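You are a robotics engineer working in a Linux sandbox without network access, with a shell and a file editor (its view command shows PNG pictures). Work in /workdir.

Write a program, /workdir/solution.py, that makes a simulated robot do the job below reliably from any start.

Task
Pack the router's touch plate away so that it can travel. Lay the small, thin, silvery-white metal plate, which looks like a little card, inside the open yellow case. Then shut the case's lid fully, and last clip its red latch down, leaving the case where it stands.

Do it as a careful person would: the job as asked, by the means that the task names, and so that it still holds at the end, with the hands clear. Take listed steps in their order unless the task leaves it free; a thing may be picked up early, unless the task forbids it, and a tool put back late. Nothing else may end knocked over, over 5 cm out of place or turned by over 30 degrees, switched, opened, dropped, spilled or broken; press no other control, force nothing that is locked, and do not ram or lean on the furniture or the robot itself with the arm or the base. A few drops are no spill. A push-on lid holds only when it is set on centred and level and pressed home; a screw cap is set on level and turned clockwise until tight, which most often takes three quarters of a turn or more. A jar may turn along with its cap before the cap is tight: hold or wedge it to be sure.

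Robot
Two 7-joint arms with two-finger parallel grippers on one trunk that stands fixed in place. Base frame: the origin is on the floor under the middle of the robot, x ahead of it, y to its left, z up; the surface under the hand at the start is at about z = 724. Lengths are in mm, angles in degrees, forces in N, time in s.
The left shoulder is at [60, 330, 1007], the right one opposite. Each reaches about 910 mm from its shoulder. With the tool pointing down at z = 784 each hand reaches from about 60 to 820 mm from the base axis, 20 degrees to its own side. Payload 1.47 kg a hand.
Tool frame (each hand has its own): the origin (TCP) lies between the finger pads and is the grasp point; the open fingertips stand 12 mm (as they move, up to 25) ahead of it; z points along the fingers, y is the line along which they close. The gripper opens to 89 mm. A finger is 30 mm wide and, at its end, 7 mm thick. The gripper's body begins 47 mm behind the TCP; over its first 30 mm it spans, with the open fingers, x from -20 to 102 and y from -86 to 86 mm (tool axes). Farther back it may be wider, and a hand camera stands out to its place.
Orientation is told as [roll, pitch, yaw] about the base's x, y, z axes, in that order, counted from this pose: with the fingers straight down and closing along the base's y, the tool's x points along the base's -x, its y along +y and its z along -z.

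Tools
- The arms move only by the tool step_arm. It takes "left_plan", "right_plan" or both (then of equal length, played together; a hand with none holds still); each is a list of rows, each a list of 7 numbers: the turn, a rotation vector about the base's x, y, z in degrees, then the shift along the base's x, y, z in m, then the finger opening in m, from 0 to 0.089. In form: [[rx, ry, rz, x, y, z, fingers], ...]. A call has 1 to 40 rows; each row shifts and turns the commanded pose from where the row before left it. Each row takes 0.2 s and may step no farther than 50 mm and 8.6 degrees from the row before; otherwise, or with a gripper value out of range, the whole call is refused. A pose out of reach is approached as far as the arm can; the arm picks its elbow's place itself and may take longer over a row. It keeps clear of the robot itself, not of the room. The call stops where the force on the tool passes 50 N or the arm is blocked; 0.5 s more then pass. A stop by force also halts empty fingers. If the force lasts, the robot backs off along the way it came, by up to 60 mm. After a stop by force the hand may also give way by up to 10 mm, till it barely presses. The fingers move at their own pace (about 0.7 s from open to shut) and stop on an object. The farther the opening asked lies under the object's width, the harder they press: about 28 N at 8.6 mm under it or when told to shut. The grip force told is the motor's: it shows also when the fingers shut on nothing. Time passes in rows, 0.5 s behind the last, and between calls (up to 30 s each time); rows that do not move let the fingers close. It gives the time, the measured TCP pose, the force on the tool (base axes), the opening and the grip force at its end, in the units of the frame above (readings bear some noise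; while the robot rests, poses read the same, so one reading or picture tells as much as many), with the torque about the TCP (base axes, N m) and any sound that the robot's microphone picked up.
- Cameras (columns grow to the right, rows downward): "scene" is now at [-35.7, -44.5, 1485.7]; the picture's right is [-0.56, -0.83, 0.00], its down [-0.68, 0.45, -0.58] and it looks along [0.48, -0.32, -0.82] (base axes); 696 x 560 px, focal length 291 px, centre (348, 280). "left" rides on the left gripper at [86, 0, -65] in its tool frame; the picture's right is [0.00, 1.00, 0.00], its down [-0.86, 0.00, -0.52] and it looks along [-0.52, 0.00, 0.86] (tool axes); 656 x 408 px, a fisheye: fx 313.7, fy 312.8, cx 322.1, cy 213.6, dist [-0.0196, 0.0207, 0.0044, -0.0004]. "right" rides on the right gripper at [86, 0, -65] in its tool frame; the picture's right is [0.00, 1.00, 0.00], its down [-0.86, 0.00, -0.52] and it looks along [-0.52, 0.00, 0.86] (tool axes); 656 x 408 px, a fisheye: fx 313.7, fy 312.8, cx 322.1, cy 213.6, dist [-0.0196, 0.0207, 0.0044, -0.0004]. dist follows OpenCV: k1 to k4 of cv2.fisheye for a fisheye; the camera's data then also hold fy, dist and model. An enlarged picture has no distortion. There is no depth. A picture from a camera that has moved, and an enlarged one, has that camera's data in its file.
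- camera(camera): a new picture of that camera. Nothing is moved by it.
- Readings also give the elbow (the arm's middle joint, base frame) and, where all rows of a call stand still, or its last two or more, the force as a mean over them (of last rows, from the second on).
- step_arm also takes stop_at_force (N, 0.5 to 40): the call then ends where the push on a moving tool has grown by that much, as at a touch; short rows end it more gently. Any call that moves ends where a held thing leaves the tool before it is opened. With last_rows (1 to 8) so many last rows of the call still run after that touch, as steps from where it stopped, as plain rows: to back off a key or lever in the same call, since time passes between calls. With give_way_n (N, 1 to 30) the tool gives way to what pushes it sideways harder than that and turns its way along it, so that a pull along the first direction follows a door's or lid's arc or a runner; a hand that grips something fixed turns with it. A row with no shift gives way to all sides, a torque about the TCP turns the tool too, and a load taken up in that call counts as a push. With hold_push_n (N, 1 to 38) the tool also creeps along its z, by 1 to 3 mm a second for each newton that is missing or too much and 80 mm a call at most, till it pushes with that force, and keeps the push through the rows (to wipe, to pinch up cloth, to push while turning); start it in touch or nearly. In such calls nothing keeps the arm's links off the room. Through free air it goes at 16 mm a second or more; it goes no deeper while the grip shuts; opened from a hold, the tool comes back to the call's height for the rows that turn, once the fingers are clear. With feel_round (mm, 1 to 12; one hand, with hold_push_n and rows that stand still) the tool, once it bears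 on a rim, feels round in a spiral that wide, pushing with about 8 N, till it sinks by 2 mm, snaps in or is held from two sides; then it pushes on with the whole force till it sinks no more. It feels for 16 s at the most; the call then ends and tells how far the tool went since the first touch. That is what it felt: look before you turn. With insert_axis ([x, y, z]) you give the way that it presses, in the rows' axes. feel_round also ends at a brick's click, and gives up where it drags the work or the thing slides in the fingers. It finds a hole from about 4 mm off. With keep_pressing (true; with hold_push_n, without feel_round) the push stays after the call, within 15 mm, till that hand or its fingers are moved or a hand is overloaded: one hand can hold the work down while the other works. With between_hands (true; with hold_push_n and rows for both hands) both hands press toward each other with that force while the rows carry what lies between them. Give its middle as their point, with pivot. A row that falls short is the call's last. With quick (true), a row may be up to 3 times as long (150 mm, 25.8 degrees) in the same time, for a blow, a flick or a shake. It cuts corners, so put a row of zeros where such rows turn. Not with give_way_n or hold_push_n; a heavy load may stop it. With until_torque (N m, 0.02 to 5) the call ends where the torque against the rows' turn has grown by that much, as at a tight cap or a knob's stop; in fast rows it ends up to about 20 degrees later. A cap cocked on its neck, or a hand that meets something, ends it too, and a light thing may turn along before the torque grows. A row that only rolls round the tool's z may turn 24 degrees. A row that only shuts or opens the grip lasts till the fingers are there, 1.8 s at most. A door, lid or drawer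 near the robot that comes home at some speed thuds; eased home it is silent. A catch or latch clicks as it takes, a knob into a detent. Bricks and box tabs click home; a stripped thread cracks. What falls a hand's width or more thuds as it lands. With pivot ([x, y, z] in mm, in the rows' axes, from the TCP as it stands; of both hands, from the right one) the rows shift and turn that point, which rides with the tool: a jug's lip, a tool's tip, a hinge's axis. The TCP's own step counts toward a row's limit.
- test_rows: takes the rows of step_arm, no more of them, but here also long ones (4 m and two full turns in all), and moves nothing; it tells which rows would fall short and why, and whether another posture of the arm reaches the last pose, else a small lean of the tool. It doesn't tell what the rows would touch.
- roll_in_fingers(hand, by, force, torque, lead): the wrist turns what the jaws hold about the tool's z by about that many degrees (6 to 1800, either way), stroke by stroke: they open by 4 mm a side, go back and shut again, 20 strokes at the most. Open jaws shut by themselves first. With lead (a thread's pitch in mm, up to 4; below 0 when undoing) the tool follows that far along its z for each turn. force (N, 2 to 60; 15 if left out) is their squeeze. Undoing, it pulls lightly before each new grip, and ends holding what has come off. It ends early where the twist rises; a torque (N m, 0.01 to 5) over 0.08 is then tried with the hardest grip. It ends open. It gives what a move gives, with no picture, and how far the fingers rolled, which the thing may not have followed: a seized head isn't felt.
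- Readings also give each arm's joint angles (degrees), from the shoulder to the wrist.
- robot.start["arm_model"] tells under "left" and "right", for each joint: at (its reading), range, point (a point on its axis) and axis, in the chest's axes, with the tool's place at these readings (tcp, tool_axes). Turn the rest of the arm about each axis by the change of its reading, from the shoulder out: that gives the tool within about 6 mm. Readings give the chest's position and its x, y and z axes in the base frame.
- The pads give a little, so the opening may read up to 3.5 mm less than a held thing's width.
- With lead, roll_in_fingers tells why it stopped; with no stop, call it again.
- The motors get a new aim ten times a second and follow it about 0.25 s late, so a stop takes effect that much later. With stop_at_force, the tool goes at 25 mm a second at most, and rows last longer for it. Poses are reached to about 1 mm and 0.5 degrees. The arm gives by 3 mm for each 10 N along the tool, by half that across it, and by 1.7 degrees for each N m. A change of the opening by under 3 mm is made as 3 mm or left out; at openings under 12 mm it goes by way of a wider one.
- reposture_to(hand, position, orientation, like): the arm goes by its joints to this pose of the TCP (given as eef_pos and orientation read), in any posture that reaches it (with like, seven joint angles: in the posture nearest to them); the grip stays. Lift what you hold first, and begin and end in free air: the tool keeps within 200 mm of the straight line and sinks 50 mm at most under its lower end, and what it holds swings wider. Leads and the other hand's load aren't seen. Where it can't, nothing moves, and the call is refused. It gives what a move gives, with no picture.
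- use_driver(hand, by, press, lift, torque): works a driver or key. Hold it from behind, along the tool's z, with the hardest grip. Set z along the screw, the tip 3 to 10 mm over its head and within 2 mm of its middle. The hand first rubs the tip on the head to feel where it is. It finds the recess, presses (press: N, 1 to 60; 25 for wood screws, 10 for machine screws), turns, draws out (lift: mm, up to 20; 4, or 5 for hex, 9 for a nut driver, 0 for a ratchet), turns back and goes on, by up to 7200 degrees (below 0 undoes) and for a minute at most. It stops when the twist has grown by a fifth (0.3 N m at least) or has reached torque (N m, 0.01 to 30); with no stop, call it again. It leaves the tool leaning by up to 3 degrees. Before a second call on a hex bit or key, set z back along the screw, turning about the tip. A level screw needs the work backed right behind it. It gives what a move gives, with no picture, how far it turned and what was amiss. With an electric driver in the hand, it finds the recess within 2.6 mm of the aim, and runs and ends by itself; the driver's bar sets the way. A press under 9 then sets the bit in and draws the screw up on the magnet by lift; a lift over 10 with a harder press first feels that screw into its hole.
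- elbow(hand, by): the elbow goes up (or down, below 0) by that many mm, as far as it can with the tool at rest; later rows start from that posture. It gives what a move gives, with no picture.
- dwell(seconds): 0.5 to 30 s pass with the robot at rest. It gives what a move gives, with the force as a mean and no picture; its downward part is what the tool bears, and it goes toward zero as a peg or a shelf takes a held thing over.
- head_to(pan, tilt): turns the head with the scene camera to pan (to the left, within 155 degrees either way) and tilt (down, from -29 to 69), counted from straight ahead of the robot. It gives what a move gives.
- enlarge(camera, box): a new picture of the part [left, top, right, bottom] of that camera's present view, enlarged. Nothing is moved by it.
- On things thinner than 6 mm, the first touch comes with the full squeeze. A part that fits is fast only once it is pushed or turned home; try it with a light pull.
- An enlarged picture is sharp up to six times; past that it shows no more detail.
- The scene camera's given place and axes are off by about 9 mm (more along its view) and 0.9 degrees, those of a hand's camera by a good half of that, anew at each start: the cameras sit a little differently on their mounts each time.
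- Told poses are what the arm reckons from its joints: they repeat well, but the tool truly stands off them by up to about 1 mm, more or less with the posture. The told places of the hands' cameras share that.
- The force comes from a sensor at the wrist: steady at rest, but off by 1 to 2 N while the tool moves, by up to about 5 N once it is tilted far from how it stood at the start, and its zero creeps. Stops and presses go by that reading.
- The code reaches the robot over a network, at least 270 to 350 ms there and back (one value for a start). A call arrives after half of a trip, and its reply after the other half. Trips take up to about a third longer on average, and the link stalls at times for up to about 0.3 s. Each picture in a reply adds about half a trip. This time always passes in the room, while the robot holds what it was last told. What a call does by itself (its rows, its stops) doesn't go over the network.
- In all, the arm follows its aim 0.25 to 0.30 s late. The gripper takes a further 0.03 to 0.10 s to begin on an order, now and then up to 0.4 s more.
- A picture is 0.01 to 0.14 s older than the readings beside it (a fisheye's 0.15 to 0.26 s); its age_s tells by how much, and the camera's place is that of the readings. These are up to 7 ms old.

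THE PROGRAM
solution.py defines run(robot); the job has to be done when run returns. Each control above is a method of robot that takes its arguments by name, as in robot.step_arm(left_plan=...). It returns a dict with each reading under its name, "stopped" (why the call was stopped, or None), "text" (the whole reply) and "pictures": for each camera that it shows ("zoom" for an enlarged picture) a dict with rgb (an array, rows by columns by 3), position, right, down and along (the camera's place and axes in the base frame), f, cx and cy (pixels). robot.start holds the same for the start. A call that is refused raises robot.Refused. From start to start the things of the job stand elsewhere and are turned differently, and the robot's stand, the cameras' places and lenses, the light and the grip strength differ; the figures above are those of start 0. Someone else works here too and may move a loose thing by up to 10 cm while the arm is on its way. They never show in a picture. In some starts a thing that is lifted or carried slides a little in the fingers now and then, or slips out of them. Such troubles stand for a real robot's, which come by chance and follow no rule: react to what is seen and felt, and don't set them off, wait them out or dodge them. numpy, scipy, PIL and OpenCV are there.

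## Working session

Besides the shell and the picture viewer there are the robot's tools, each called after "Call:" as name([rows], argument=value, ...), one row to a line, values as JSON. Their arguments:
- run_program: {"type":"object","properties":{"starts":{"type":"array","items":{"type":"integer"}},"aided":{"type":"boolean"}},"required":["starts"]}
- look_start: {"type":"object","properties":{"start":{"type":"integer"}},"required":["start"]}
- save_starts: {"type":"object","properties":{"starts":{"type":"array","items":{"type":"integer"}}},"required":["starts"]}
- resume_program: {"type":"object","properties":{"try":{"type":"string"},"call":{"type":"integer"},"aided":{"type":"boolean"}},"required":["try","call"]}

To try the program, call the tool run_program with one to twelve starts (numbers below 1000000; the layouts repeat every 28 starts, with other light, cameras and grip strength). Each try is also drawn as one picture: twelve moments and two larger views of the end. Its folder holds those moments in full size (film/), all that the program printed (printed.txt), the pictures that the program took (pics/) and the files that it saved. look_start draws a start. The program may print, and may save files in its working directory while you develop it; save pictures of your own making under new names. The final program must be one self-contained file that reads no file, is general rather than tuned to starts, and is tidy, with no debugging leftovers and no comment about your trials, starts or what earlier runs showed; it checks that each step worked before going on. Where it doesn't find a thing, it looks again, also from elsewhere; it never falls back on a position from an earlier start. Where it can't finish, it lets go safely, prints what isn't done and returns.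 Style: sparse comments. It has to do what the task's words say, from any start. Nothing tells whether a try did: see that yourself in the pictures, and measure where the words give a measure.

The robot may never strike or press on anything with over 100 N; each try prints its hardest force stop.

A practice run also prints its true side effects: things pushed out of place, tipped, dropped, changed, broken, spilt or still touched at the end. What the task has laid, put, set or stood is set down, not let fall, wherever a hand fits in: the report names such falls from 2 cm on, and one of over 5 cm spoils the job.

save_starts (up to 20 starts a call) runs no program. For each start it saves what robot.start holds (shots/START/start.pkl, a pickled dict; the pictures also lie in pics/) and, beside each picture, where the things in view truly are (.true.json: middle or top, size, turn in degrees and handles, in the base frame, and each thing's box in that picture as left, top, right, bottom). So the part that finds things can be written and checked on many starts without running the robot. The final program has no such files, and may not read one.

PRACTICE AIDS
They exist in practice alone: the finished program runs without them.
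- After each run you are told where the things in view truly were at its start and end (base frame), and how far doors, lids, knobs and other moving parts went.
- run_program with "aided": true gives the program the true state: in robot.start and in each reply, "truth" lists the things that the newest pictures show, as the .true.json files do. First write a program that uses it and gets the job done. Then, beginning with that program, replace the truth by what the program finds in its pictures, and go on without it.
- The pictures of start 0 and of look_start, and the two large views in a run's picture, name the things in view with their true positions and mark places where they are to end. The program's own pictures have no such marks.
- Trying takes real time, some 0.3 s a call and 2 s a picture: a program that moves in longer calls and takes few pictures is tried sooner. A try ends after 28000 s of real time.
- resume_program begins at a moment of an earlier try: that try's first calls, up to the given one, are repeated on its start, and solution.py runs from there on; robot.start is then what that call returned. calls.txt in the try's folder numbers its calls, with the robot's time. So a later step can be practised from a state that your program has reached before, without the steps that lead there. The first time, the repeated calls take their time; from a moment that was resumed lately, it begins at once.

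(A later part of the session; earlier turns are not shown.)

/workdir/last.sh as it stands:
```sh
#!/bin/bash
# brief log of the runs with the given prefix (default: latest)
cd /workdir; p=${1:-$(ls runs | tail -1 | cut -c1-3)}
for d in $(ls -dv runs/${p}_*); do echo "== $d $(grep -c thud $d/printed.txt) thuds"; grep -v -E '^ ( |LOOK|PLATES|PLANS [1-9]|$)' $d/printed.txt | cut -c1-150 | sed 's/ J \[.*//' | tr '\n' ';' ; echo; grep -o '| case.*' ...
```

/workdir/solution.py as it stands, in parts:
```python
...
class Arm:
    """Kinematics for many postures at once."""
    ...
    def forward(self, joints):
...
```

```bash
cd /workdir; cat dev/dbg.py dev/arm0.py | cut -c1-220; ls runs/021_start9 runs/021_start9/film; ./last.sh 021 | cut -c1-2500
```

```text
import time as _time
_run = run
def run(robot):
    np.set_printoptions(suppress=True, precision=1, linewidth=200)
    T = {}
    def note(res):
        for t in res.get('truth') or []: T[t['name']] = t
    note(robot.start)
    S = dict(robot.start)
    if 'arm_model' not in S: S['arm_model'] = ARM
    if any(c not in S.get('pictures', {}) for c in CAMERAS):
        S['pictures'] = {}
        for c in CAMERAS:
            r = robot.camera(camera=c); note(r); S['pictures'][c] = r['pictures'][c]
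    class R:
        Refused = robot.Refused
        start = S
        def __getattr__(s, name):
            def f(**k):
                try: res = getattr(robot, name)(**k)
                except robot.Refused as e:
                    print('   REFUSED', name, str(e)[:200]); raise
                note(res)
                if name == 'test_rows':
                    if any('fall short' in key for key in res): print('   test:', res['text'][:300].replace('\n', ' '))
                elif name != 'camera':
                    hs = [h for h in HANDS if h + '_plan' in k or k.get('hand') == h]
                    print(f"   t={res['time_s']:.0f} {name[:4]}", *[f"{h[0]} p={res[h+'_eef_pos']} F={res[h+'_force']} w={res[h+'_grip_width']} J={np.round(res[h+'_joint angles']).astype(int).tolist()}" for h in hs], ('S
                return res
            return f
    def state():
        if 'yellow case' not in T: return ''
        c = T.get('yellow tool case', {})
        P = T.get('aluminium touch plate', {})
        now = f"| case {T['yellow case']['top']} {T['yellow case']['yaw']} tilt {c.get('tilt')} lid {T.get('tool case lid',{}).get('now')} latch {T.get('red case latch',{}).get('now')} plate {P.get('centre')} {P.get('yaw
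        if now == T.get('last'): return ''
        T['last'] = now
        return now
    u0 = CaseTracker.update
    def update(s, views):
        t = _time.time(); r = u0(s, views); e = ''
        if r and 'yellow case' in T:
            c = T['yellow case']; e = np.r_[s.state[:2] - c['top'][:2], wrap(s.state[2] - c['yaw']), s.state[3] - T['tool case lid']['now']]
        print(' LOOK', r, s.state[:5], 'sd', np.sqrt(np.diag(s.cov))[:4], 'sup', np.round(getattr(s, 'support', 0)), 'err', e, f'{_time.time()-t:.1f}s')
        return r
    CaseTracker.update = update
    global merge_sightings
    p0 = merge_sightings
    def merge_sightings(*a):
        r = p0(*a); u = []
        for x in r:
            if all(np.linalg.norm(x[1] - y[1]) > 20 for y in u): u.append(x)
        P = T.get('aluminium touch plate')
        print(' PLATES', [(round(float(e), 2), p[:2].round(1).tolist(), round(float(y))) for e, p, y in u[:3]], P and (P['centre'], P['yaw'], P.get('tilt')))
        return r
    e0 = Hands.enter
    def enter(s, plans, opening):
        print(' PLANS', len(plans), [(round(float(p.cost), 1), p.hand[0], p.option) for p in plans[:3]])
        r = e0(s, plans, opening); print(' TOOK', r.hand, r.option, 'J', r.joints[2].round().astype(int).tolist()); return r
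    Hands.enter = enter
    t = _time.time(); _run(R()); print('real', round(_time.time() - t), 'cpu', round(_time.process_time()))
    print(' ' * 1500)

ARM = {'left': {'at': [45.46, 9.44, 6.03, 78.08, -0.99, 92.56, -128.63], 'range': [[-175.0, 175.0], [-116.0, 118.0], [-175.0, 175.0], [-3.0, 181.0], [-175.0, 175.0], [-95.0, 178.0], [-175.0, 175.0]], 'point': [[60.0, 330
runs/021_start9:
calls.txt
film
film.png
pics
printed.txt
solution.py

runs/021_start9/film:
00_0s.png
01_46s.png
02_78s.png
03_98s.png
04_143s.png
05_196s.png
06_265s.png
07_326s.png
08_389s.png
09_436s.png
10_464s.png
11_536s.png
== runs/021_start3 0 thuds
 TOOK left (0,); TOOK left (-1, 270, 15); TOOK left (180, 10, 12); TOOK left (0, 15, 20); TOOK right (0, 25, 20);Done: plate in the case, lid shut, latch clipped.;real 706 cpu 56;
| case [620.0, -92.0, 728.0] -119.0 tilt None lid 105.0 latch 80.0 plate [365.0, 84.0, 725.0] 102.0 0
| case [618.0, -95.0, 728.0] -117.0 tilt 0 lid -0.0 latch -0.0 plate [601.0, -99.0, 729.0] 3.0 0
== runs/021_start5 0 thuds
 TOOK right (180,);stow_plate: the case has been moved; TOOK right (180,);stow_plate: the case has been moved; TOOK right (180,);stow_plate: the case has been moved; TOOK right (180,);stow_plate: stopped in row 8 (right hand): the held thing left the tool; the commanded pose is now the measured one; TOOK right (180,); TOOK right (-1, 90, 30); TOOK right (0, 70, 0); TOOK left (0, 15, 20); TOOK right (0, 25, 10);Done: plate in the case, lid shut, latch clipped.;real 1274 cpu 171;
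| case [575.0, -247.0, 728.0] -139.0 tilt None lid 105.0 latch 80.0 plate [549.0, -84.0, 725.0] 38.0 0
| case [573.0, -252.0, 728.0] -139.0 tilt 0 lid -0.0 latch -0.0 plate [566.0, -258.0, 729.0] 131.0 0
== runs/021_start6 0 thuds
 TOOK left (0,); TOOK right (-1, 90, 15); TOOK left (0, 10, 0); TOOK left (0, 25, 20); TOOK right (0, 15, 20);Done: plate in the case, lid shut, latch clipped.;real 669 cpu 58;
| case [358.0, -114.0, 728.0] -121.0 tilt 0 lid 105.0 latch 80.0 plate [369.0, 297.0, 725.0] -56.0 0
| case [355.0, -121.0, 728.0] -120.0 tilt 0 lid -0.0 latch -0.0 plate [342.0, -146.0, 729.0] -120.0 0
== runs/021_start7 1 thuds
 TOOK left (180,); TOOK right (1, 270, 15); TOOK right (0, 10, -12); TOOK left (0, 25, -20); TOOK right (0, 8, 20);Done: plate in the case, lid shut, latch clipped.;real 678 cpu 58;
| case [272.0, -260.0, 728.0] -94.0 tilt None lid 105.0 latch 80.0 plate [347.0, 283.0, 725.0] -96.0 0
| case [272.0, -262.0, 728.0] -94.0 tilt 0 lid -0.0 latch 0.0 plate [274.0, -281.0, 729.0] 85.0 0
== runs/021_start8 0 thuds
 TOOK right (180,);stow_plate: the plate is not where it was seen; TOOK left (0,); TOOK right (1, 90, 15); TOOK right (0, 10, 0); TOOK right (0, 25, 10); TOOK left (0, 25, -10);Done: plate in the case, lid shut, latch clipped.;real 776 cpu 86;
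| case [486.0, -148.0, 728.0] 111.0 tilt None lid 105.0 latch 80.0 plate [264.0, -111.0, 725.0] 92.0 0
| case [486.0, -147.0, 728.0] 110.0 tilt 0 lid -0.0 latch 0.0 plate [470.0, -139.0, 729.0] 21.0 0
== runs/021_start9 0 thuds
 TOOK left (180,); TOOK right (180,);stow_plate: the fingers missed the plate; TOOK right (180,);stow_plate: stopped in row 8 (right hand): the held thing left the tool; the commanded pose is now the measured one; TOOK right (180,); TOOK right (1, 90, 15);shut_lid: stopped in row 14 (right hand): the arm was blocked; the commanded pose is now the measured one;shut_lid: stopped in row 14 (right hand): the arm was blocked (forearm on something outside); the commanded pose is now the measured one;shut_lid: stopped in row 13 (right hand): the arm was blocked; the commanded pose is now the measured one;shut_lid: stopped in row 13 (right hand): the arm was blocked; the commanded pose is now the measured one;shut_lid: stopped in row 13 (right hand): the arm was blocked; the commanded pose is now the measured one;shut_lid: stopped in row 13 (right hand): the force on the tool passed its limit at 50 N (the readings are from after the stop); the commanded pose is;shut_lid: stopped in row 14 (right hand): the arm was blocked; the commanded pose is now the measured one;Not done: the lid is not shut; the latch is not clipped;real 1192 cpu 142;
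| case [593.0, -303.0, 728.0] 90.0 tilt None lid 105.0 latch 80.0 plate [233.0, -246.0, 725.0] -179.0 0
| case [594.0, -299.0, 728.0] 90.0 tilt 0 lid 74.2 latch 80.0 plate [594.0, -278.0, 729.0] 90.0 0
== runs/021_start10 0 thuds
 TOOK right (180,);stow_plate: stopped in row 3 (right hand): the held thing left the tool; the commanded pose is now the measured one; TOOK right (180,); TOOK right (1, 90, 15); TOOK right (180, 10, 0); TOOK right (0, 25, -20); TOOK left (0, 15, -20);Done: plate in the case, lid shut, latch clipped.;real 816 cpu 87;
| case [572.0, -123.0, 728.0] 111.0 tilt None lid 105.0 latch 80.0 plate [289.0, -95.0, 725.0] -43.0 0
| case [570.0, -120.0, 728.0] 111.0 tilt 0 lid -0.0 latch 0.0 plate [558.0, -96.0, 729.0] -69.0 0
== runs/021_start11 1 thuds
 TOOK left (0,);stow_plate: the plate is not where it was seen; TOOK right (180,); TOOK left (-1, 270, 15); TOOK left (180, 10, 0); TOOK left (0, 25, -20); TOOK right (0, 25, 20);Done: plate in the case, lid shut, latch clipped.;real 785 cpu 90;
| case [442.0, -71.0, 728.0] -120.0 tilt 0 lid 105.0 latch 80.0 plate [250.0, -135.0, 725.0] 146.0 0
| case [438.0, -77.0, 728.0] -120.0 tilt 0 lid -0.0 latch -0.0 plate [420.0, -83.0, 729.0] 150.0 0
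```

View /workdir/runs/021_start9/film.png

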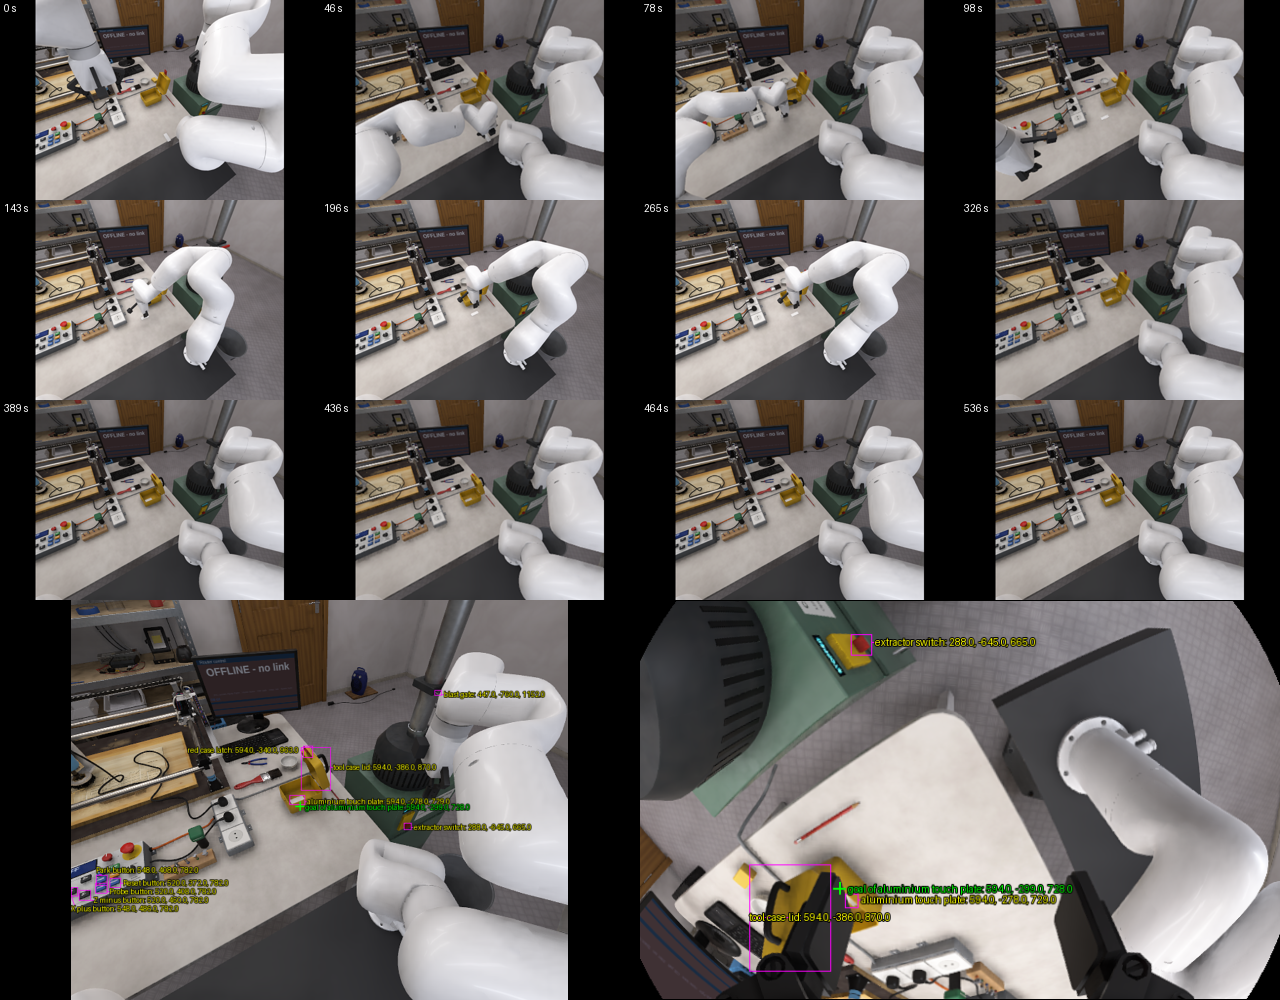

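```bash
cd /workdir; grep -n -A14 'TOOK right (1, 90, 15)' runs/021_start9/printed.txt | cut -c1-260; grep -n -B8 -A3 'shut_lid: stopped' runs/021_start9/printed.txt | head -40 | cut -c1-300; python3 - <<'E'
import json,glob
for s in (9,):
    for f in sorted(glob.glob(f'shots/{s}/pics/*scene.true.json')):
        for t in json.load(open(f)) if isinstance(json.load(open(f)),list) else json.load(open(f)).get('things',[]):
            print({k:v for k,v in t.items() if k in('name','centre','top','size','yaw')})
E
```

```text
109: TOOK right (1, 90, 15) J [-20, -3, -1, 119, 22, 56, -31]
110- LOOK True [ 591.5 -302.7   90.1  105.1  724.8] sd [0.4 0.7 0.2 0.3] sup [ 79.  11. 201.] err [-1.5  0.3  0.1  0.1] 2.2s
111-   t=344 step r p=[552.4, -436.0, 929.6] F=[0.9, -0.3, 0.0] w=62.4 J=[-8, 3, -11, 124, 27, 46, -34]   
112-   t=347 step r p=[552.2, -436.3, 929.8] F=[1.2, -0.1, 0.1] w=35.5 J=[-8, 2, -11, 124, 27, 46, -34]   | case [593.0, -303.0, 728.0] 90.0 tilt 0 lid 105.0 latch 80.0 plate [593.0, -282.0, 730.0] 90.0 0
113-   t=352 step r p=[553.0, -352.0, 938.8] F=[2.1, -1.4, 2.8] w=35.5 J=[1, -2, 2, 130, -28, 41, 20]   | case [594.0, -299.0, 728.0] 90.0 tilt 0 lid 74.3 latch 80.0 plate [594.0, -278.0, 729.0] 90.0 0
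114-   t=353 step r p=[552.7, -352.1, 936.6] F=[0.6, -0.6, 0.2] w=62.4 J=[1, -2, 2, 130, -27, 41, 20]   | case [594.0, -299.0, 728.0] 90.0 tilt 0 lid 74.2 latch 80.0 plate [594.0, -278.0, 729.0] 90.0 0
115-   t=355 step r p=[534.6, -331.9, 1001.5] F=[0.8, -0.4, 0.4] w=62.4 J=[3, -10, 4, 127, -23, 52, 17]   
116-   t=359 step r p=[279.5, -331.4, 1073.5] F=[1.1, -0.4, 0.5] w=62.4 J=[6, -52, -4, 139, -3, 92, 1]   
117-   t=362 repo r p=[215.3, -485.6, 1074.2] F=[0.8, -0.4, 0.1] w=62.4 J=[-45, -51, 0, 139, 0, 92, 75]   
118-   t=363 step r p=[215.7, -485.5, 1074.2] F=[1.1, -0.4, 0.0] w=88.3 J=[-45, -51, 0, 139, 0, 92, 75]   
119- LOOK True [ 593.7 -300.3   89.8   74.   724.8] sd [1.1 1.  0.9 0.7] sup [78. 12. 52.] err [-0.3 -1.3 -0.2 -0.2] 2.0s
120- PLANS 55 [(7.7, 'r', (180, 10, 0)), (7.7, 'r', (180, 20, 0)), (7.8, 'r', (0, 20, 0))]
121-   t=372 repo r p=[271.1, -391.0, 1074.1] F=[1.1, -0.3, 0.3] w=88.3 J=[-15, -51, -1, 139, -1, 92, -105]   
122-   t=377 step r p=[583.7, -457.5, 1070.2] F=[1.4, -0.2, -0.5] w=42.0 J=[-24, 36, -19, 66, 59, 119, -126] STOP stopped in row : the arm was blocked; the commanded pose is   
123-shut_lid: stopped in row 14 (right hand): the arm was blocked; the commanded pose is now the measured one
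115-   t=355 step r p=[534.6, -331.9, 1001.5] F=[0.8, -0.4, 0.4] w=62.4 J=[3, -10, 4, 127, -23, 52, 17]   
116-   t=359 step r p=[279.5, -331.4, 1073.5] F=[1.1, -0.4, 0.5] w=62.4 J=[6, -52, -4, 139, -3, 92, 1]   
117-   t=362 repo r p=[215.3, -485.6, 1074.2] F=[0.8, -0.4, 0.1] w=62.4 J=[-45, -51, 0, 139, 0, 92, 75]   
118-   t=363 step r p=[215.7, -485.5, 1074.2] F=[1.1, -0.4, 0.0] w=88.3 J=[-45, -51, 0, 139, 0, 92, 75]   
119- LOOK True [ 593.7 -300.3   89.8   74.   724.8] sd [1.1 1.  0.9 0.7] sup [78. 12. 52.] err [-0.3 -1.3 -0.2 -0.2] 2.0s
120- PLANS 55 [(7.7, 'r', (180, 10, 0)), (7.7, 'r', (180, 20, 0)), (7.8, 'r', (0, 20, 0))]
121-   t=372 repo r p=[271.1, -391.0, 1074.1] F=[1.1, -0.3, 0.3] w=88.3 J=[-15, -51, -1, 139, -1, 92, -105]   
122-   t=377 step r p=[583.7, -457.5, 1070.2] F=[1.4, -0.2, -0.5] w=42.0 J=[-24, 36, -19, 66, 59, 119, -126] STOP stopped in row : the arm was blocked; the commanded pose is   
123:shut_lid: stopped in row 14 (right hand): the arm was blocked; the commanded pose is now the measured one
124-   t=378 step r p=[583.7, -457.4, 1070.4] F=[1.7, 0.2, -0.3] w=42.0 J=[-24, 36, -19, 66, 59, 119, -126]   
125-   t=382 step r p=[273.0, -382.5, 1072.8] F=[1.1, -0.5, 0.4] w=42.0 J=[-10, -52, -2, 140, -1, 92, -104]   
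126-   t=386 repo r p=[215.6, -485.7, 1073.9] F=[1.3, -0.4, 0.2] w=42.0 J=[-45, -51, 0, 139, 0, 92, 75]   
127-   t=388 step r p=[215.6, -485.6, 1073.8] F=[1.2, -0.5, 0.1] w=88.8 J=[-45, -51, 0, 139, 0, 92, 75]   
128- LOOK True [ 593.7 -300.2   89.7   74.1  724.8] sd [0.8 0.9 0.7 0.6] sup [77. 12. 52.] err [-0.3 -1.2 -0.3 -0.1] 2.3s
129- PLANS 53 [(7.8, 'r', (180, 10, 0)), (7.8, 'r', (180, 20, 0)), (7.8, 'r', (0, 20, 0))]
130-   t=397 repo r p=[271.7, -390.9, 1074.2] F=[0.9, -0.8, 0.4] w=88.8 J=[-15, -51, -1, 139, -1, 92, -105]   
131-   t=401 step r p=[587.7, -467.2, 1069.2] F=[1.9, 0.1, 0.3] w=41.5 J=[-25, 39, -19, 62, 60, 120, -125] STOP stopped in row : the arm was blocked (forearm on something o  
132:shut_lid: stopped in row 14 (right hand): the arm was blocked (forearm on something outside); the commanded pose is now the measured one
133-   t=402 step r p=[587.8, -467.2, 1069.4] F=[1.4, -0.4, -0.2] w=41.5 J=[-25, 39, -19, 62, 60, 120, -125]   
134-   t=406 step r p=[272.2, -390.3, 1069.4] F=[1.3, -0.1, 0.2] w=41.5 J=[-11, -52, -3, 140, -2, 91, -105]   
135-   t=411 repo r p=[215.7, -485.7, 1073.7] F=[1.3, -0.4, 0.4] w=41.5 J=[-45, -51, 0, 139, 0, 92, 75]   
136-   t=413 step r p=[215.8, -485.7, 1073.8] F=[1.2, -0.4, 0.4] w=88.3 J=[-45, -51, 0, 139, 0, 92, 75]   
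137- LOOK True [ 593.9 -300.2   89.7   74.2  724.8] sd [0.8 0.8 0.6 0.5] sup [78. 12. 53.] err [-0.1 -1.2 -0.3 -0. ] 2.1s
138- PLANS 53 [(7.7, 'r', (180, 10, 0)), (7.8, 'r', (180, 20, 0)), (7.8, 'r', (0, 20, 0))]
139-   t=421 repo r p=[270.8, -391.0, 1073.8] F=[1.0, -0.6, 0.3] w=88.3 J=[-15, -51, -1, 139, -1, 92, -105]   
140-   t=426 step r p=[581.1, -459.2, 1069.2] F=[1.7, -0.2, -0.4] w=41.5 J=[-24, 36, -20, 66, 59, 119, -126] STOP stopped in row : the arm was blocked; the commanded pose is   
141:shut_lid: stopped in row 13 (right hand): the arm was blocked; the commanded pose is now the measured one
142-   t=427 step r p=[581.0, -459.2, 1069.4] F=[1.6, -0.1, -0.2] w=42.0 J=[-24, 36, -20, 66, 59, 119, -126]   
143-   t=431 step r p=[273.0, -383.7, 1073.5] F=[1.2, -0.3, 0.5] w=42.0 J=[-10, -51, -2, 139, -2, 92, -104]   
144-   t=436 repo r p=[215.6, -485.3, 1074.0] F=[1.3, -0.6, 0.1] w=41.5 J=[-45, -51, 0, 139, 0, 92, 75]   
145-   t=437 step r p=[215.8, -485.4, 1074.2] F=[1.2, -0.6, 0.1] w=88.3 J=[-45, -51, 0, 139, 0, 92, 75]   
146- LOOK True [ 593.9 -300.1   89.7   74.2  724.8] sd [0.7 0.7 0.5 0.5] sup [77. 12. 51.] err [-0.1 -1.1 -0.3  0. ] 2.7s
147- PLANS 53 [(7.7, 'r', (180, 10, 0)), (7.8, 'r', (180, 20, 0)), (7.8, 'r', (0, 20, 0))]
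148-   t=447 repo r p=[271.7, -391.1, 1074.4] F=[1.4, -0.9, 0.2] w=88.3 J=[-15, -51, -1, 139, -1, 92, -105]   
149-   t=451 step r p=[565.9, -476.1, 1052.0] F=[1.8, -0.3, -0.4] w=41.5 J=[-23, 34, -22, 70, 56, 118, -127] STOP stopped in row : the arm was blocked; the commanded pose is   
150:shut_lid: stopped in row 13 (right hand): the arm was blocked; the commanded pose is now the measured one
151-   t=452 step r p=[565.9, -476.0, 1051.9] F=[1.7, -0.2, -0.3] w=41.5 J=[-23, 34, -21, 70, 56, 118, -127]   
152-   t=456 step r p=[271.6, -390.8, 1074.0] F=[1.3, -0.7, 0.0] w=41.5 J=[-11, -51, -3, 139, -2, 92, -103]   
153-   t=462 repo r p=[216.0, -485.4, 1074.4] F=[1.2, -0.6, 0.0] w=41.5 J=[-45, -51, 0, 139, 0, 92, 75]   
154-   t=463 step r p=[216.0, -485.3, 1074.4] F=[1.2, -0.5, 0.0] w=88.8 J=[-45, -51, 0, 139, 0, 92, 75]   
{'name': 'aluminium touch plate', 'centre': [233.0, -246.0, 725.0], 'size': [60.0, 25.0, 3.0], 'yaw': -179.0}
{'name': 'yellow case', 'top': [593.0, -303.0, 728.0], 'size': [144.0, 114.0], 'yaw': 90.0}
{'name': 'tool case lid', 'centre': [593.0, -431.0, 853.0]}
{'name': 'red case latch', 'centre': [593.0, -438.0, 956.0]}
{'name': 'blast gate', 'centre': [447.0, -760.0, 1152.0]}
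```

```bash
cd /workdir; cat dev/lib0.py | head -50; python3 - <<'E'
import json,glob,pickle,numpy as np,sys
sys.path.insert(0,'.')
import solution as S
np.set_printoptions(suppress=True,precision=0)
for s in range(28):
    T={}
    for f in sorted(glob.glob(f'shots/{s}/pics/*.true.json')):
        d=json.load(open(f)); d=d if isinstance(d,list) else d.get('things',[])
        for t in d: T[t['name']]=t
    g=lambda n:(T[n].get('centre') or T[n].get('top')) if n in T else None
    print(s,'case',g('yellow case')[:2],T['yellow case']['yaw'],'plate',g('aluminium touch plate'),'gate',g('blast gate'),'sw',g('extractor switch'),'Reset',g('Reset button'), [n for n in T if n not in('yellow case','aluminium touch plate','blast gate','extractor switch','tool case lid','red case latch') and 'button' not in n])
st=pickle.load(open('shots/9/start.pkl','rb'))
a=S.Arm(st,'right')
for J in ([-24,36,-19,66,59,119,-126],[-25,39,-19,62,60,120,-125],[-23,34,-22,70,56,118,-127],[-45,-51,0,139,0,92,75]):
    tcp,tool,p,ax=a.forward(np.array([J],float)); print(tcp,p[0,[3,5,6]])
E
```

```text
import numpy as np, pickle, time
from scipy.spatial.transform import Rotation as Rot
R0=np.diag([-1.,1.,-1.])
def rot(axis,deg):
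    a=np.asarray(axis,float); return Rot.from_rotvec(a/np.linalg.norm(a)*np.radians(deg)).as_matrix()
def down(yaw): return rot([0,0,1],yaw)@R0
class Bot:
    def __init__(s,robot):
        s.r=robot; s.last=robot.start; s.truth={}; s.n=0
        s.grip={h:robot.start[h+'_grip_width'] for h in('left','right')}
        s.note(robot.start)
    def note(s,res):
        if 'left_eef_pos' in res: s.last=res
        tr=res.get('truth')
        if tr:
            if isinstance(tr,dict): tr=tr.get('things',tr)
            for t in tr: s.truth[t['name']]=t
        return res
    def pose(s,h):
        return np.array(s.last[h+'_eef_pos'],float), Rot.from_euler('xyz',s.last[h+'_orientation'],degrees=True).as_matrix()@R0
    def rows(s,h,way,grip=None,mm=40,deg=8):
        p,R=s.pose(h); rows=[]
        if grip is not None: s.grip[h]=grip
        for q,Q in way:
            if Q is None: Q=R
            q=np.asarray(q,float)
            rv=Rot.from_matrix(Q@R.T).as_rotvec(degrees=True)
            n=max(1,int(np.ceil(max(np.linalg.norm(q-p)/mm,np.linalg.norm(rv)/deg))))
            rows+=[[*(rv/n),*((q-p)/n/1000),min(0.089,s.grip[h]/1000)]]*n
            p,R=q,Q
        return [[float(x) for x in r] for r in rows]
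    def go(s,h,way,grip=None,mm=40,deg=8,hold=0,**kw):
        rows=s.rows(h,way,grip,mm,deg)
        rows+=[[0,0,0,0,0,0,rows[-1][6]]]*hold
        for i in range(0,len(rows),40):
            res=s.note(s.r.step_arm(**{h+'_plan':rows[i:i+40]},**kw))
            if res['stopped']: break
        s.say(h,res)
        return res
    def say(s,h,res):
        print(f"t={res['time_s']} {h} p={res[h+'_eef_pos']} o={res[h+'_orientation']} F={res[h+'_force']} T={res[h+'_ft_torque']} w={res[h+'_grip_width']} g={res[h+'_grasp_force']} J={res[h+'_joint angles']} stop={res['stopped']}", [k+':'+str(res[k]) for k in res if 'sound' in k])
    def shot(s,cam,name=None):
        res=s.note(s.r.camera(camera=cam))
        p=res['pictures'][cam]
        if name: pickle.dump((p,dict(s.truth)),open(name+'.pkl','wb'))
        return p
0 case [394.0, -252.0] 157.0 plate [392.0, -34.0, 725.0] gate [447.0, -760.0, 1152.0] sw None Reset None ['control box plug', 'orange-ringed surfacing router bit', 'yellow tool case', 'green-ringed dovetail router bit', 'stick battery']
1 case [399.0, -3.0] -58.0 plate [322.0, -146.0, 725.0] gate None sw None Reset None ['yellow tool case', 'orange-ringed surfacing router bit', 'green-ringed dovetail router bit', 'blue-ringed ball router bit', 'yellow-ringed vee router bit', 'stick battery', 'red-ringed straight router bit', 'beech bit block', 'control box plug']
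2 case [311.0, 42.0] 122.0 plate [355.0, 206.0, 725.0] gate None sw None Reset None ['orange-ringed surfacing router bit', 'green-ringed dovetail router bit', 'blue-ringed ball router bit', 'yellow-ringed vee router bit', 'red-ringed straight router bit', 'stick battery', 'yellow tool case', 'beech bit block', 'program dial']
3 case [620.0, -92.0] -119.0 plate [365.0, 84.0, 725.0] gate None sw None Reset None ['orange-ringed surfacing router bit', 'green-ringed dovetail router bit', 'stick battery', 'control box plug', 'blue-ringed ball router bit']
4 case [348.0, -23.0] -37.0 plate [260.0, 267.0, 725.0] gate None sw None Reset None ['yellow-ringed vee router bit', 'blue-ringed ball router bit', 'green-ringed dovetail router bit', 'red-ringed straight router bit', 'orange-ringed surfacing router bit']
5 case [575.0, -247.0] -139.0 plate [549.0, -84.0, 725.0] gate None sw None Reset None ['orange-ringed surfacing router bit', 'green-ringed dovetail router bit', 'blue-ringed ball router bit', 'stick battery', 'yellow-ringed vee router bit', 'control box plug', 'beech bit block', 'red-ringed straight router bit']
6 case [358.0, -114.0] -121.0 plate [369.0, 297.0, 725.0] gate None sw None Reset None ['yellow tool case', 'pencil', 'orange-ringed surfacing router bit', 'green-ringed dovetail router bit', 'blue-ringed ball router bit', 'stick battery', 'yellow-ringed vee router bit']
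7 case [272.0, -260.0] -94.0 plate [347.0, 283.0, 725.0] gate [447.0, -660.0, 1152.0] sw None Reset None []
8 case [486.0, -148.0] 111.0 plate [264.0, -111.0, 725.0] gate [447.0, -660.0, 1152.0] sw None Reset None ['pencil']
9 case [593.0, -303.0] 90.0 plate [233.0, -246.0, 725.0] gate [447.0, -760.0, 1152.0] sw None Reset None []
10 case [572.0, -123.0] 111.0 plate [289.0, -95.0, 725.0] gate None sw None Reset None ['orange-ringed surfacing router bit', 'green-ringed dovetail router bit', 'stick battery', 'control box plug', 'blue-ringed ball router bit', 'yellow-ringed vee router bit']
11 case [442.0, -71.0] -120.0 plate [250.0, -135.0, 725.0] gate None sw None Reset None ['yellow tool case']
12 case [349.0, -139.0] 175.0 plate [276.0, 66.0, 725.0] gate None sw None Reset None ['orange-ringed surfacing router bit', 'stick battery', 'green-ringed dovetail router bit', 'control box plug', 'blue-ringed ball router bit', 'yellow tool case', 'yellow-ringed vee router bit']
13 case [624.0, -188.0] 68.0 plate [449.0, -133.0, 725.0] gate [447.0, -760.0, 1152.0] sw None Reset None ['orange-ringed surfacing router bit', 'green-ringed dovetail router bit', 'stick battery', 'blue-ringed ball router bit', 'control box plug', 'yellow-ringed vee router bit', 'beech bit block', 'red-ringed straight router bit', 'control box cord', 'router plug']
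14 case [554.0, -179.0] -86.0 plate [408.0, 85.0, 725.0] gate None sw None Reset None ['orange-ringed surfacing router bit']
15 case [374.0, -167.0] -33.0 plate [358.0, 38.0, 725.0] gate None sw None Reset None ['yellow tool case', 'pencil']
16 case [562.0, -254.0] 72.0 plate [423.0, -46.0, 725.0] gate [447.0, -760.0, 1152.0] sw None Reset None ['orange-ringed surfacing router bit']
17 case [309.0, -43.0] 45.0 plate [331.0, 208.0, 725.0] gate None sw None Reset None ['orange-ringed surfacing router bit', 'green-ringed dovetail router bit', 'stick battery', 'blue-ringed ball router bit', 'control box plug', 'yellow-ringed vee router bit', 'yellow tool case', 'beech bit block', 'red-ringed straight router bit']
18 case [304.0, -13.0] 74.0 plate [325.0, 227.0, 725.0] gate None sw None Reset None ['orange-ringed surfacing router bit', 'pencil', 'green-ringed dovetail router bit', 'yellow tool case', 'stick battery', 'control box plug', 'blue-ringed ball router bit', 'yellow-ringed vee router bit']
19 case [510.0, -210.0] -70.0 plate [307.0, 72.0, 725.0] gate None sw None Reset None []
20 case [528.0, -84.0] 110.0 plate [292.0, -186.0, 725.0] gate [447.0, -660.0, 1152.0] sw None Reset None ['orange-ringed surfacing router bit', 'control box plug', 'green-ringed dovetail router bit', 'stick battery', 'blue-ringed ball router bit', 'yellow-ringed vee router bit', 'yellow tool case', 'beech bit block', 'red-ringed straight router bit']
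21 case [468.0, -24.0] -27.0 plate [390.0, 217.0, 725.0] gate None sw None Reset None ['yellow tool case', 'pencil', 'orange-ringed surfacing router bit']
22 case [300.0, 128.0] 166.0 plate [341.0, 260.0, 725.0] gate None sw None Reset [520.0, 422.0, 782.0] ['yellow-ringed vee router bit', 'program dial', 'red-ringed straight router bit', 'blue-ringed ball router bit', 'control box plug']
23 case [592.0, -70.0] -75.0 plate [342.0, 47.0, 725.0] gate [497.0, -460.0, 1152.0] sw None Reset None ['control box plug', 'orange-ringed surfacing router bit']
24 case [586.0, -133.0] 108.0 plate [242.0, 3.0, 725.0] gate [447.0, -710.0, 1152.0] sw None Reset None ['pencil', 'orange-ringed surfacing router bit', 'control box plug']
25 case [372.0, -149.0] 25.0 plate [291.0, 210.0, 725.0] gate None sw None Reset None ['yellow tool case']
26 case [535.0, -178.0] 95.0 plate [367.0, 103.0, 725.0] gate None sw None Reset None []
27 case [467.0, -118.0] 111.0 plate [348.0, -108.0, 725.0] gate [447.0, -710.0, 1152.0] sw None Reset None ['orange-ringed surfacing router bit', 'green-ringed dovetail router bit', 'control box plug', 'stick battery', 'blue-ringed ball router bit', 'yellow tool case', 'yellow-ringed vee router bit', 'beech bit block', 'red-ringed straight router bit', 'router plug', 'control box cord']
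[[ 582. -459. 1071.]] [[ 247. -432. 1215.]
 [ 519. -654. 1228.]
 [ 583. -589. 1144.]]
[[ 589. -467. 1066.]] [[ 255. -440. 1203.]
 [ 526. -662. 1223.]
 [ 590. -597. 1140.]]
[[ 564. -475. 1057.]] [[ 240. -428. 1223.]
 [ 504. -660. 1227.]
 [ 564. -602. 1137.]]
[[ 216. -486. 1075.]] [[ -78. -192. 1232.]
 [ 163. -433. 1321.]
 [ 216. -486. 1224.]]
```

View /workdir/runs/021_start9/film/08_389s.png

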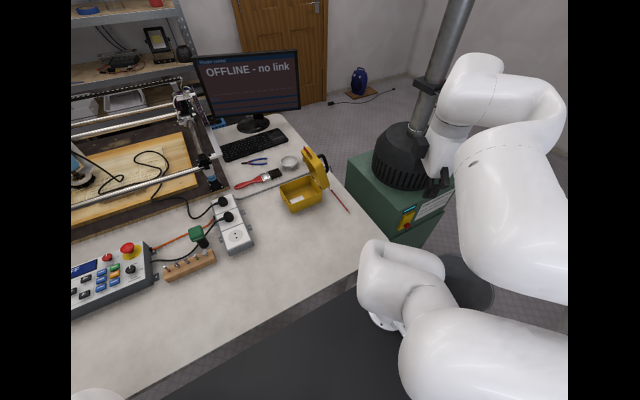

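```bash
cd /workdir; cat dev/t_plan.py; python3 - <<'E'
import json,glob,pickle,numpy as np,sys
for s in range(28):
    T={}
    for k in (s,s+28,s+56):
      for f in sorted(glob.glob(f'shots/{k}/pics/*.true.json')):
        d=json.load(open(f)); d=d if isinstance(d,list) else d.get('things',[])
        for t in d: T[t['name']]=t
    g=lambda n:(T[n].get('centre') or T[n].get('top'))[:2] if n in T else None
    print(s,'case',g('yellow case'),'gate',g('blast gate'),'plug',g('control box plug'),'Reset',g('Reset button'),'orange',g('orange-ringed surfacing router bit'),'pencil',g('pencil'))
E
```

```text
import sys,time; sys.path.insert(0,'/workdir/dev'); sys.path.insert(0,'/workdir')
src=''.join(open(f'/workdir/dev/{f}.py').read() for f in ('p1','p1b','p2'))
src=src.replace("            gap, apart = gap.min(1), apart.min((1, 2))","            which=gap.argmin(1); gap, apart = gap.min(1), apart.min((1, 2))")
src=src.replace("            worst, joints[live] =","            diag(k,t,miss,gap,apart,slack,which,posture,arm,np.isfinite(worst))\n            worst, joints[live] =")
import collections
WHY=collections.Counter()
def diag(k,t,miss,gap,apart,slack,which,q,arm,alive):
    for i in np.flatnonzero(alive):
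        if slack[i]<3: WHY[f'{k}J{np.minimum(q[i]-arm.limits[:,0],arm.limits[:,1]-q[i]).argmin()+1}']+=1
        elif miss[i]>2: WHY[f'{k}miss']+=1
        elif gap[i]<0: WHY[f'{k}s{which[i]}']+=1
        elif apart[i]<0: WHY[f'{k}apart']+=1
exec(src)
_w=way_costs
def way_costs(*a,**k):
    WHY.clear(); r=_w(*a,**k)
    if len(sys.argv)>3 and np.isfinite(r[0]).sum()<(6 if len(r[0])>1 else 1): print('      why',a[0].side,dict(WHY.most_common(9)))
    return r
import viz
np.set_printoptions(suppress=True,precision=0,linewidth=170)
def park(arm):
    return arm.shoulder*[1,1,0]+turn(Z,45*arm.side)@[GATE_RADIUS,0,TRAVEL_HEIGHT], turn(Z,-60*arm.side)@DOWN
def body(arm,q,o=89):
    c,r=arm.spheres(q[None],o); return np.vstack([np.c_[c[0],r][12:],MAST])
maps=[]
for s in (range(int(sys.argv[1]),int(sys.argv[2])) if len(sys.argv)==3 else map(int,sys.argv[3:])):
    st,th=viz.shot(s); T=th['yellow case']; case=Case(*T['top'][:2],T['yaw'],105)
    cl=Clutter([View(c,st['pictures'][c]) for c in CAMERAS]); maps.append(cl.map)
    arms={h:Arm(st,h) for h in HANDS}; other={'left':'right','right':'left'}
    pq={h:arms[h].upright(*(x[None] for x in park(arms[h])))[0] for h in HANDS}
    ob={h:body(arms[other[h]],pq[other[h]]) for h in HANDS}
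    P=th['aluminium touch plate']; t=time.time(); print('== ',s,np.array(T['top'][:2]),T['yaw'])
    out=''
    for h in HANDS:
        arm=arms[h]
        for dy in (0,180):
            g=pinch(np.array(P['centre']),P['yaw']+dy,44,724)
            w=arm.way_in(*g,CARRY_HEIGHT)+[g]
            c,q=way_costs(arm,[w],44,case,105,cl,ob[h])
            if np.isfinite(c[0]):
                c2,q2=way_costs(arm,[carry_way(case,w[2],*o) for o in CARRIES],36,case,105,cl,ob[h],q[0,2]); k=c2.argmin()
                out+=f' {h[0]}{dy} {c[0]:.1f}+{c2[k]:.1f} {CARRIES[k]};'
    print('  plate',out,round(time.time()-t,1))
    for a,b in ((105,73),(73,0.01)):
        out=''; t=time.time()
        for h in HANDS:
            arm=arms[h]; ways=[]
            for o in HANDLE_GRIPS:
                arc=[handle_pose(case,l,*o) for l in np.linspace(a,b,4)]
                ways.append(arm.way_in(*arc[0],70)+arc+arm.way_in(*arc[-1],70)[::-1])
            c,q=way_costs(arm,ways,44,case,[a]*3+list(np.linspace(a,b,4))+[b]*3,cl,ob[h]); k=c.argmin()
            out+=f' {h[0]} {c[k]:.1f} {HANDLE_GRIPS[k]} n={np.isfinite(c).sum()};'
        print('  lid',a,out,round(time.time()-t,1))
    out='';t=time.time()
    for h in HANDS:
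        arm=arms[h]; ways=[]
        for o in POKES:
            g=poke_pose(case,-1,[-79,0,33],*o); ways.append(arm.way_in(*g,110,950)+[g])
        c,q=way_costs(arm,ways,0,case,0,cl,ob[h]); k=c.argmin()
        out+=f' back {h[0]} {c[k]:.1f} {POKES[k]} n={np.isfinite(c).sum()}'
        if np.isfinite(c[k]):
            a2=arms[other[h]]; ways=[]
            for o in POKES:
                g=poke_pose(case,1,[113,0,100],*o); ways.append(a2.way_in(*g,40,950)+[g,poke_pose(case,1,[105,0,48],*o),poke_pose(case,1,[85,0,38],*o)])
            c2,q2=way_costs(a2,ways,0,case,0,cl,body(arm,q[k,-1],0)); k2=c2.argmin()
            out+=f' push {c2[k2]:.1f} {POKES[k2]} n={np.isfinite(c2).sum()};'
    print('  latch',out,round(time.time()-t,1))
print(pq)
while len(maps)%7: maps.append(maps[0]*0)
cv2.imwrite(f'/workdir/tmp/m{sys.argv[1]}.png',(np.vstack([np.hstack(maps[i:i+7]) for i in range(0,len(maps),7)])*255).astype(np.uint8))
0 case [394.0, -252.0] gate [447.0, -760.0] plug [600.0, 0.0] Reset None orange [495.0, 110.0] pencil [510.0, -476.0]
1 case [399.0, -3.0] gate None plug [600.0, 100.0] Reset None orange [495.0, 210.0] pencil None
2 case [311.0, 42.0] gate None plug None Reset None orange [495.0, 160.0] pencil [458.0, -266.0]
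3 case [620.0, -92.0] gate None plug [600.0, 100.0] Reset None orange [495.0, 210.0] pencil None
4 case [348.0, -23.0] gate None plug [600.0, 50.0] Reset None orange [495.0, 160.0] pencil [398.0, -266.0]
5 case [575.0, -247.0] gate [497.0, -710.0] plug [650.0, 50.0] Reset None orange [545.0, 160.0] pencil None
6 case [358.0, -114.0] gate None plug [600.0, 50.0] Reset None orange [495.0, 160.0] pencil [456.0, -266.0]
7 case [272.0, -260.0] gate [447.0, -660.0] plug [600.0, 100.0] Reset None orange [495.0, 210.0] pencil None
8 case [486.0, -148.0] gate [447.0, -660.0] plug [600.0, 100.0] Reset None orange [495.0, 210.0] pencil [510.0, -294.0]
9 case [593.0, -303.0] gate [447.0, -760.0] plug [600.0, 0.0] Reset None orange [495.0, 110.0] pencil [510.0, -437.0]
10 case [572.0, -123.0] gate [447.0, -710.0] plug [600.0, 50.0] Reset None orange [495.0, 160.0] pencil None
11 case [442.0, -71.0] gate None plug None Reset None orange [495.0, 210.0] pencil None
12 case [349.0, -139.0] gate None plug [600.0, 0.0] Reset None orange [495.0, 110.0] pencil None
13 case [624.0, -188.0] gate [447.0, -760.0] plug [600.0, 0.0] Reset None orange [495.0, 110.0] pencil None
14 case [554.0, -179.0] gate None plug None Reset None orange [545.0, 160.0] pencil None
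15 case [374.0, -167.0] gate None plug None Reset None orange [495.0, 110.0] pencil [459.0, -316.0]
16 case [562.0, -254.0] gate [447.0, -760.0] plug None Reset None orange [495.0, 110.0] pencil [510.0, -435.0]
17 case [309.0, -43.0] gate [447.0, -660.0] plug [600.0, 100.0] Reset None orange [495.0, 210.0] pencil None
18 case [304.0, -13.0] gate None plug [600.0, 100.0] Reset None orange [495.0, 210.0] pencil [403.0, -216.0]
19 case [510.0, -210.0] gate None plug None Reset None orange [495.0, 160.0] pencil None
20 case [528.0, -84.0] gate [447.0, -660.0] plug [600.0, 100.0] Reset None orange [495.0, 210.0] pencil None
21 case [468.0, -24.0] gate None plug None Reset None orange [495.0, 210.0] pencil [420.0, -216.0]
22 case [300.0, 128.0] gate None plug [600.0, 50.0] Reset [520.0, 422.0] orange [495.0, 160.0] pencil None
23 case [592.0, -70.0] gate [497.0, -460.0] plug [650.0, 300.0] Reset None orange [545.0, 410.0] pencil [560.0, -189.0]
24 case [586.0, -133.0] gate [447.0, -710.0] plug [600.0, 50.0] Reset None orange [495.0, 160.0] pencil [471.0, -266.0]
25 case [372.0, -149.0] gate [447.0, -710.0] plug None Reset None orange None pencil None
26 case [535.0, -178.0] gate None plug None Reset None orange None pencil None
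27 case [467.0, -118.0] gate [447.0, -710.0] plug [600.0, 50.0] Reset None orange [495.0, 160.0] pencil None
```

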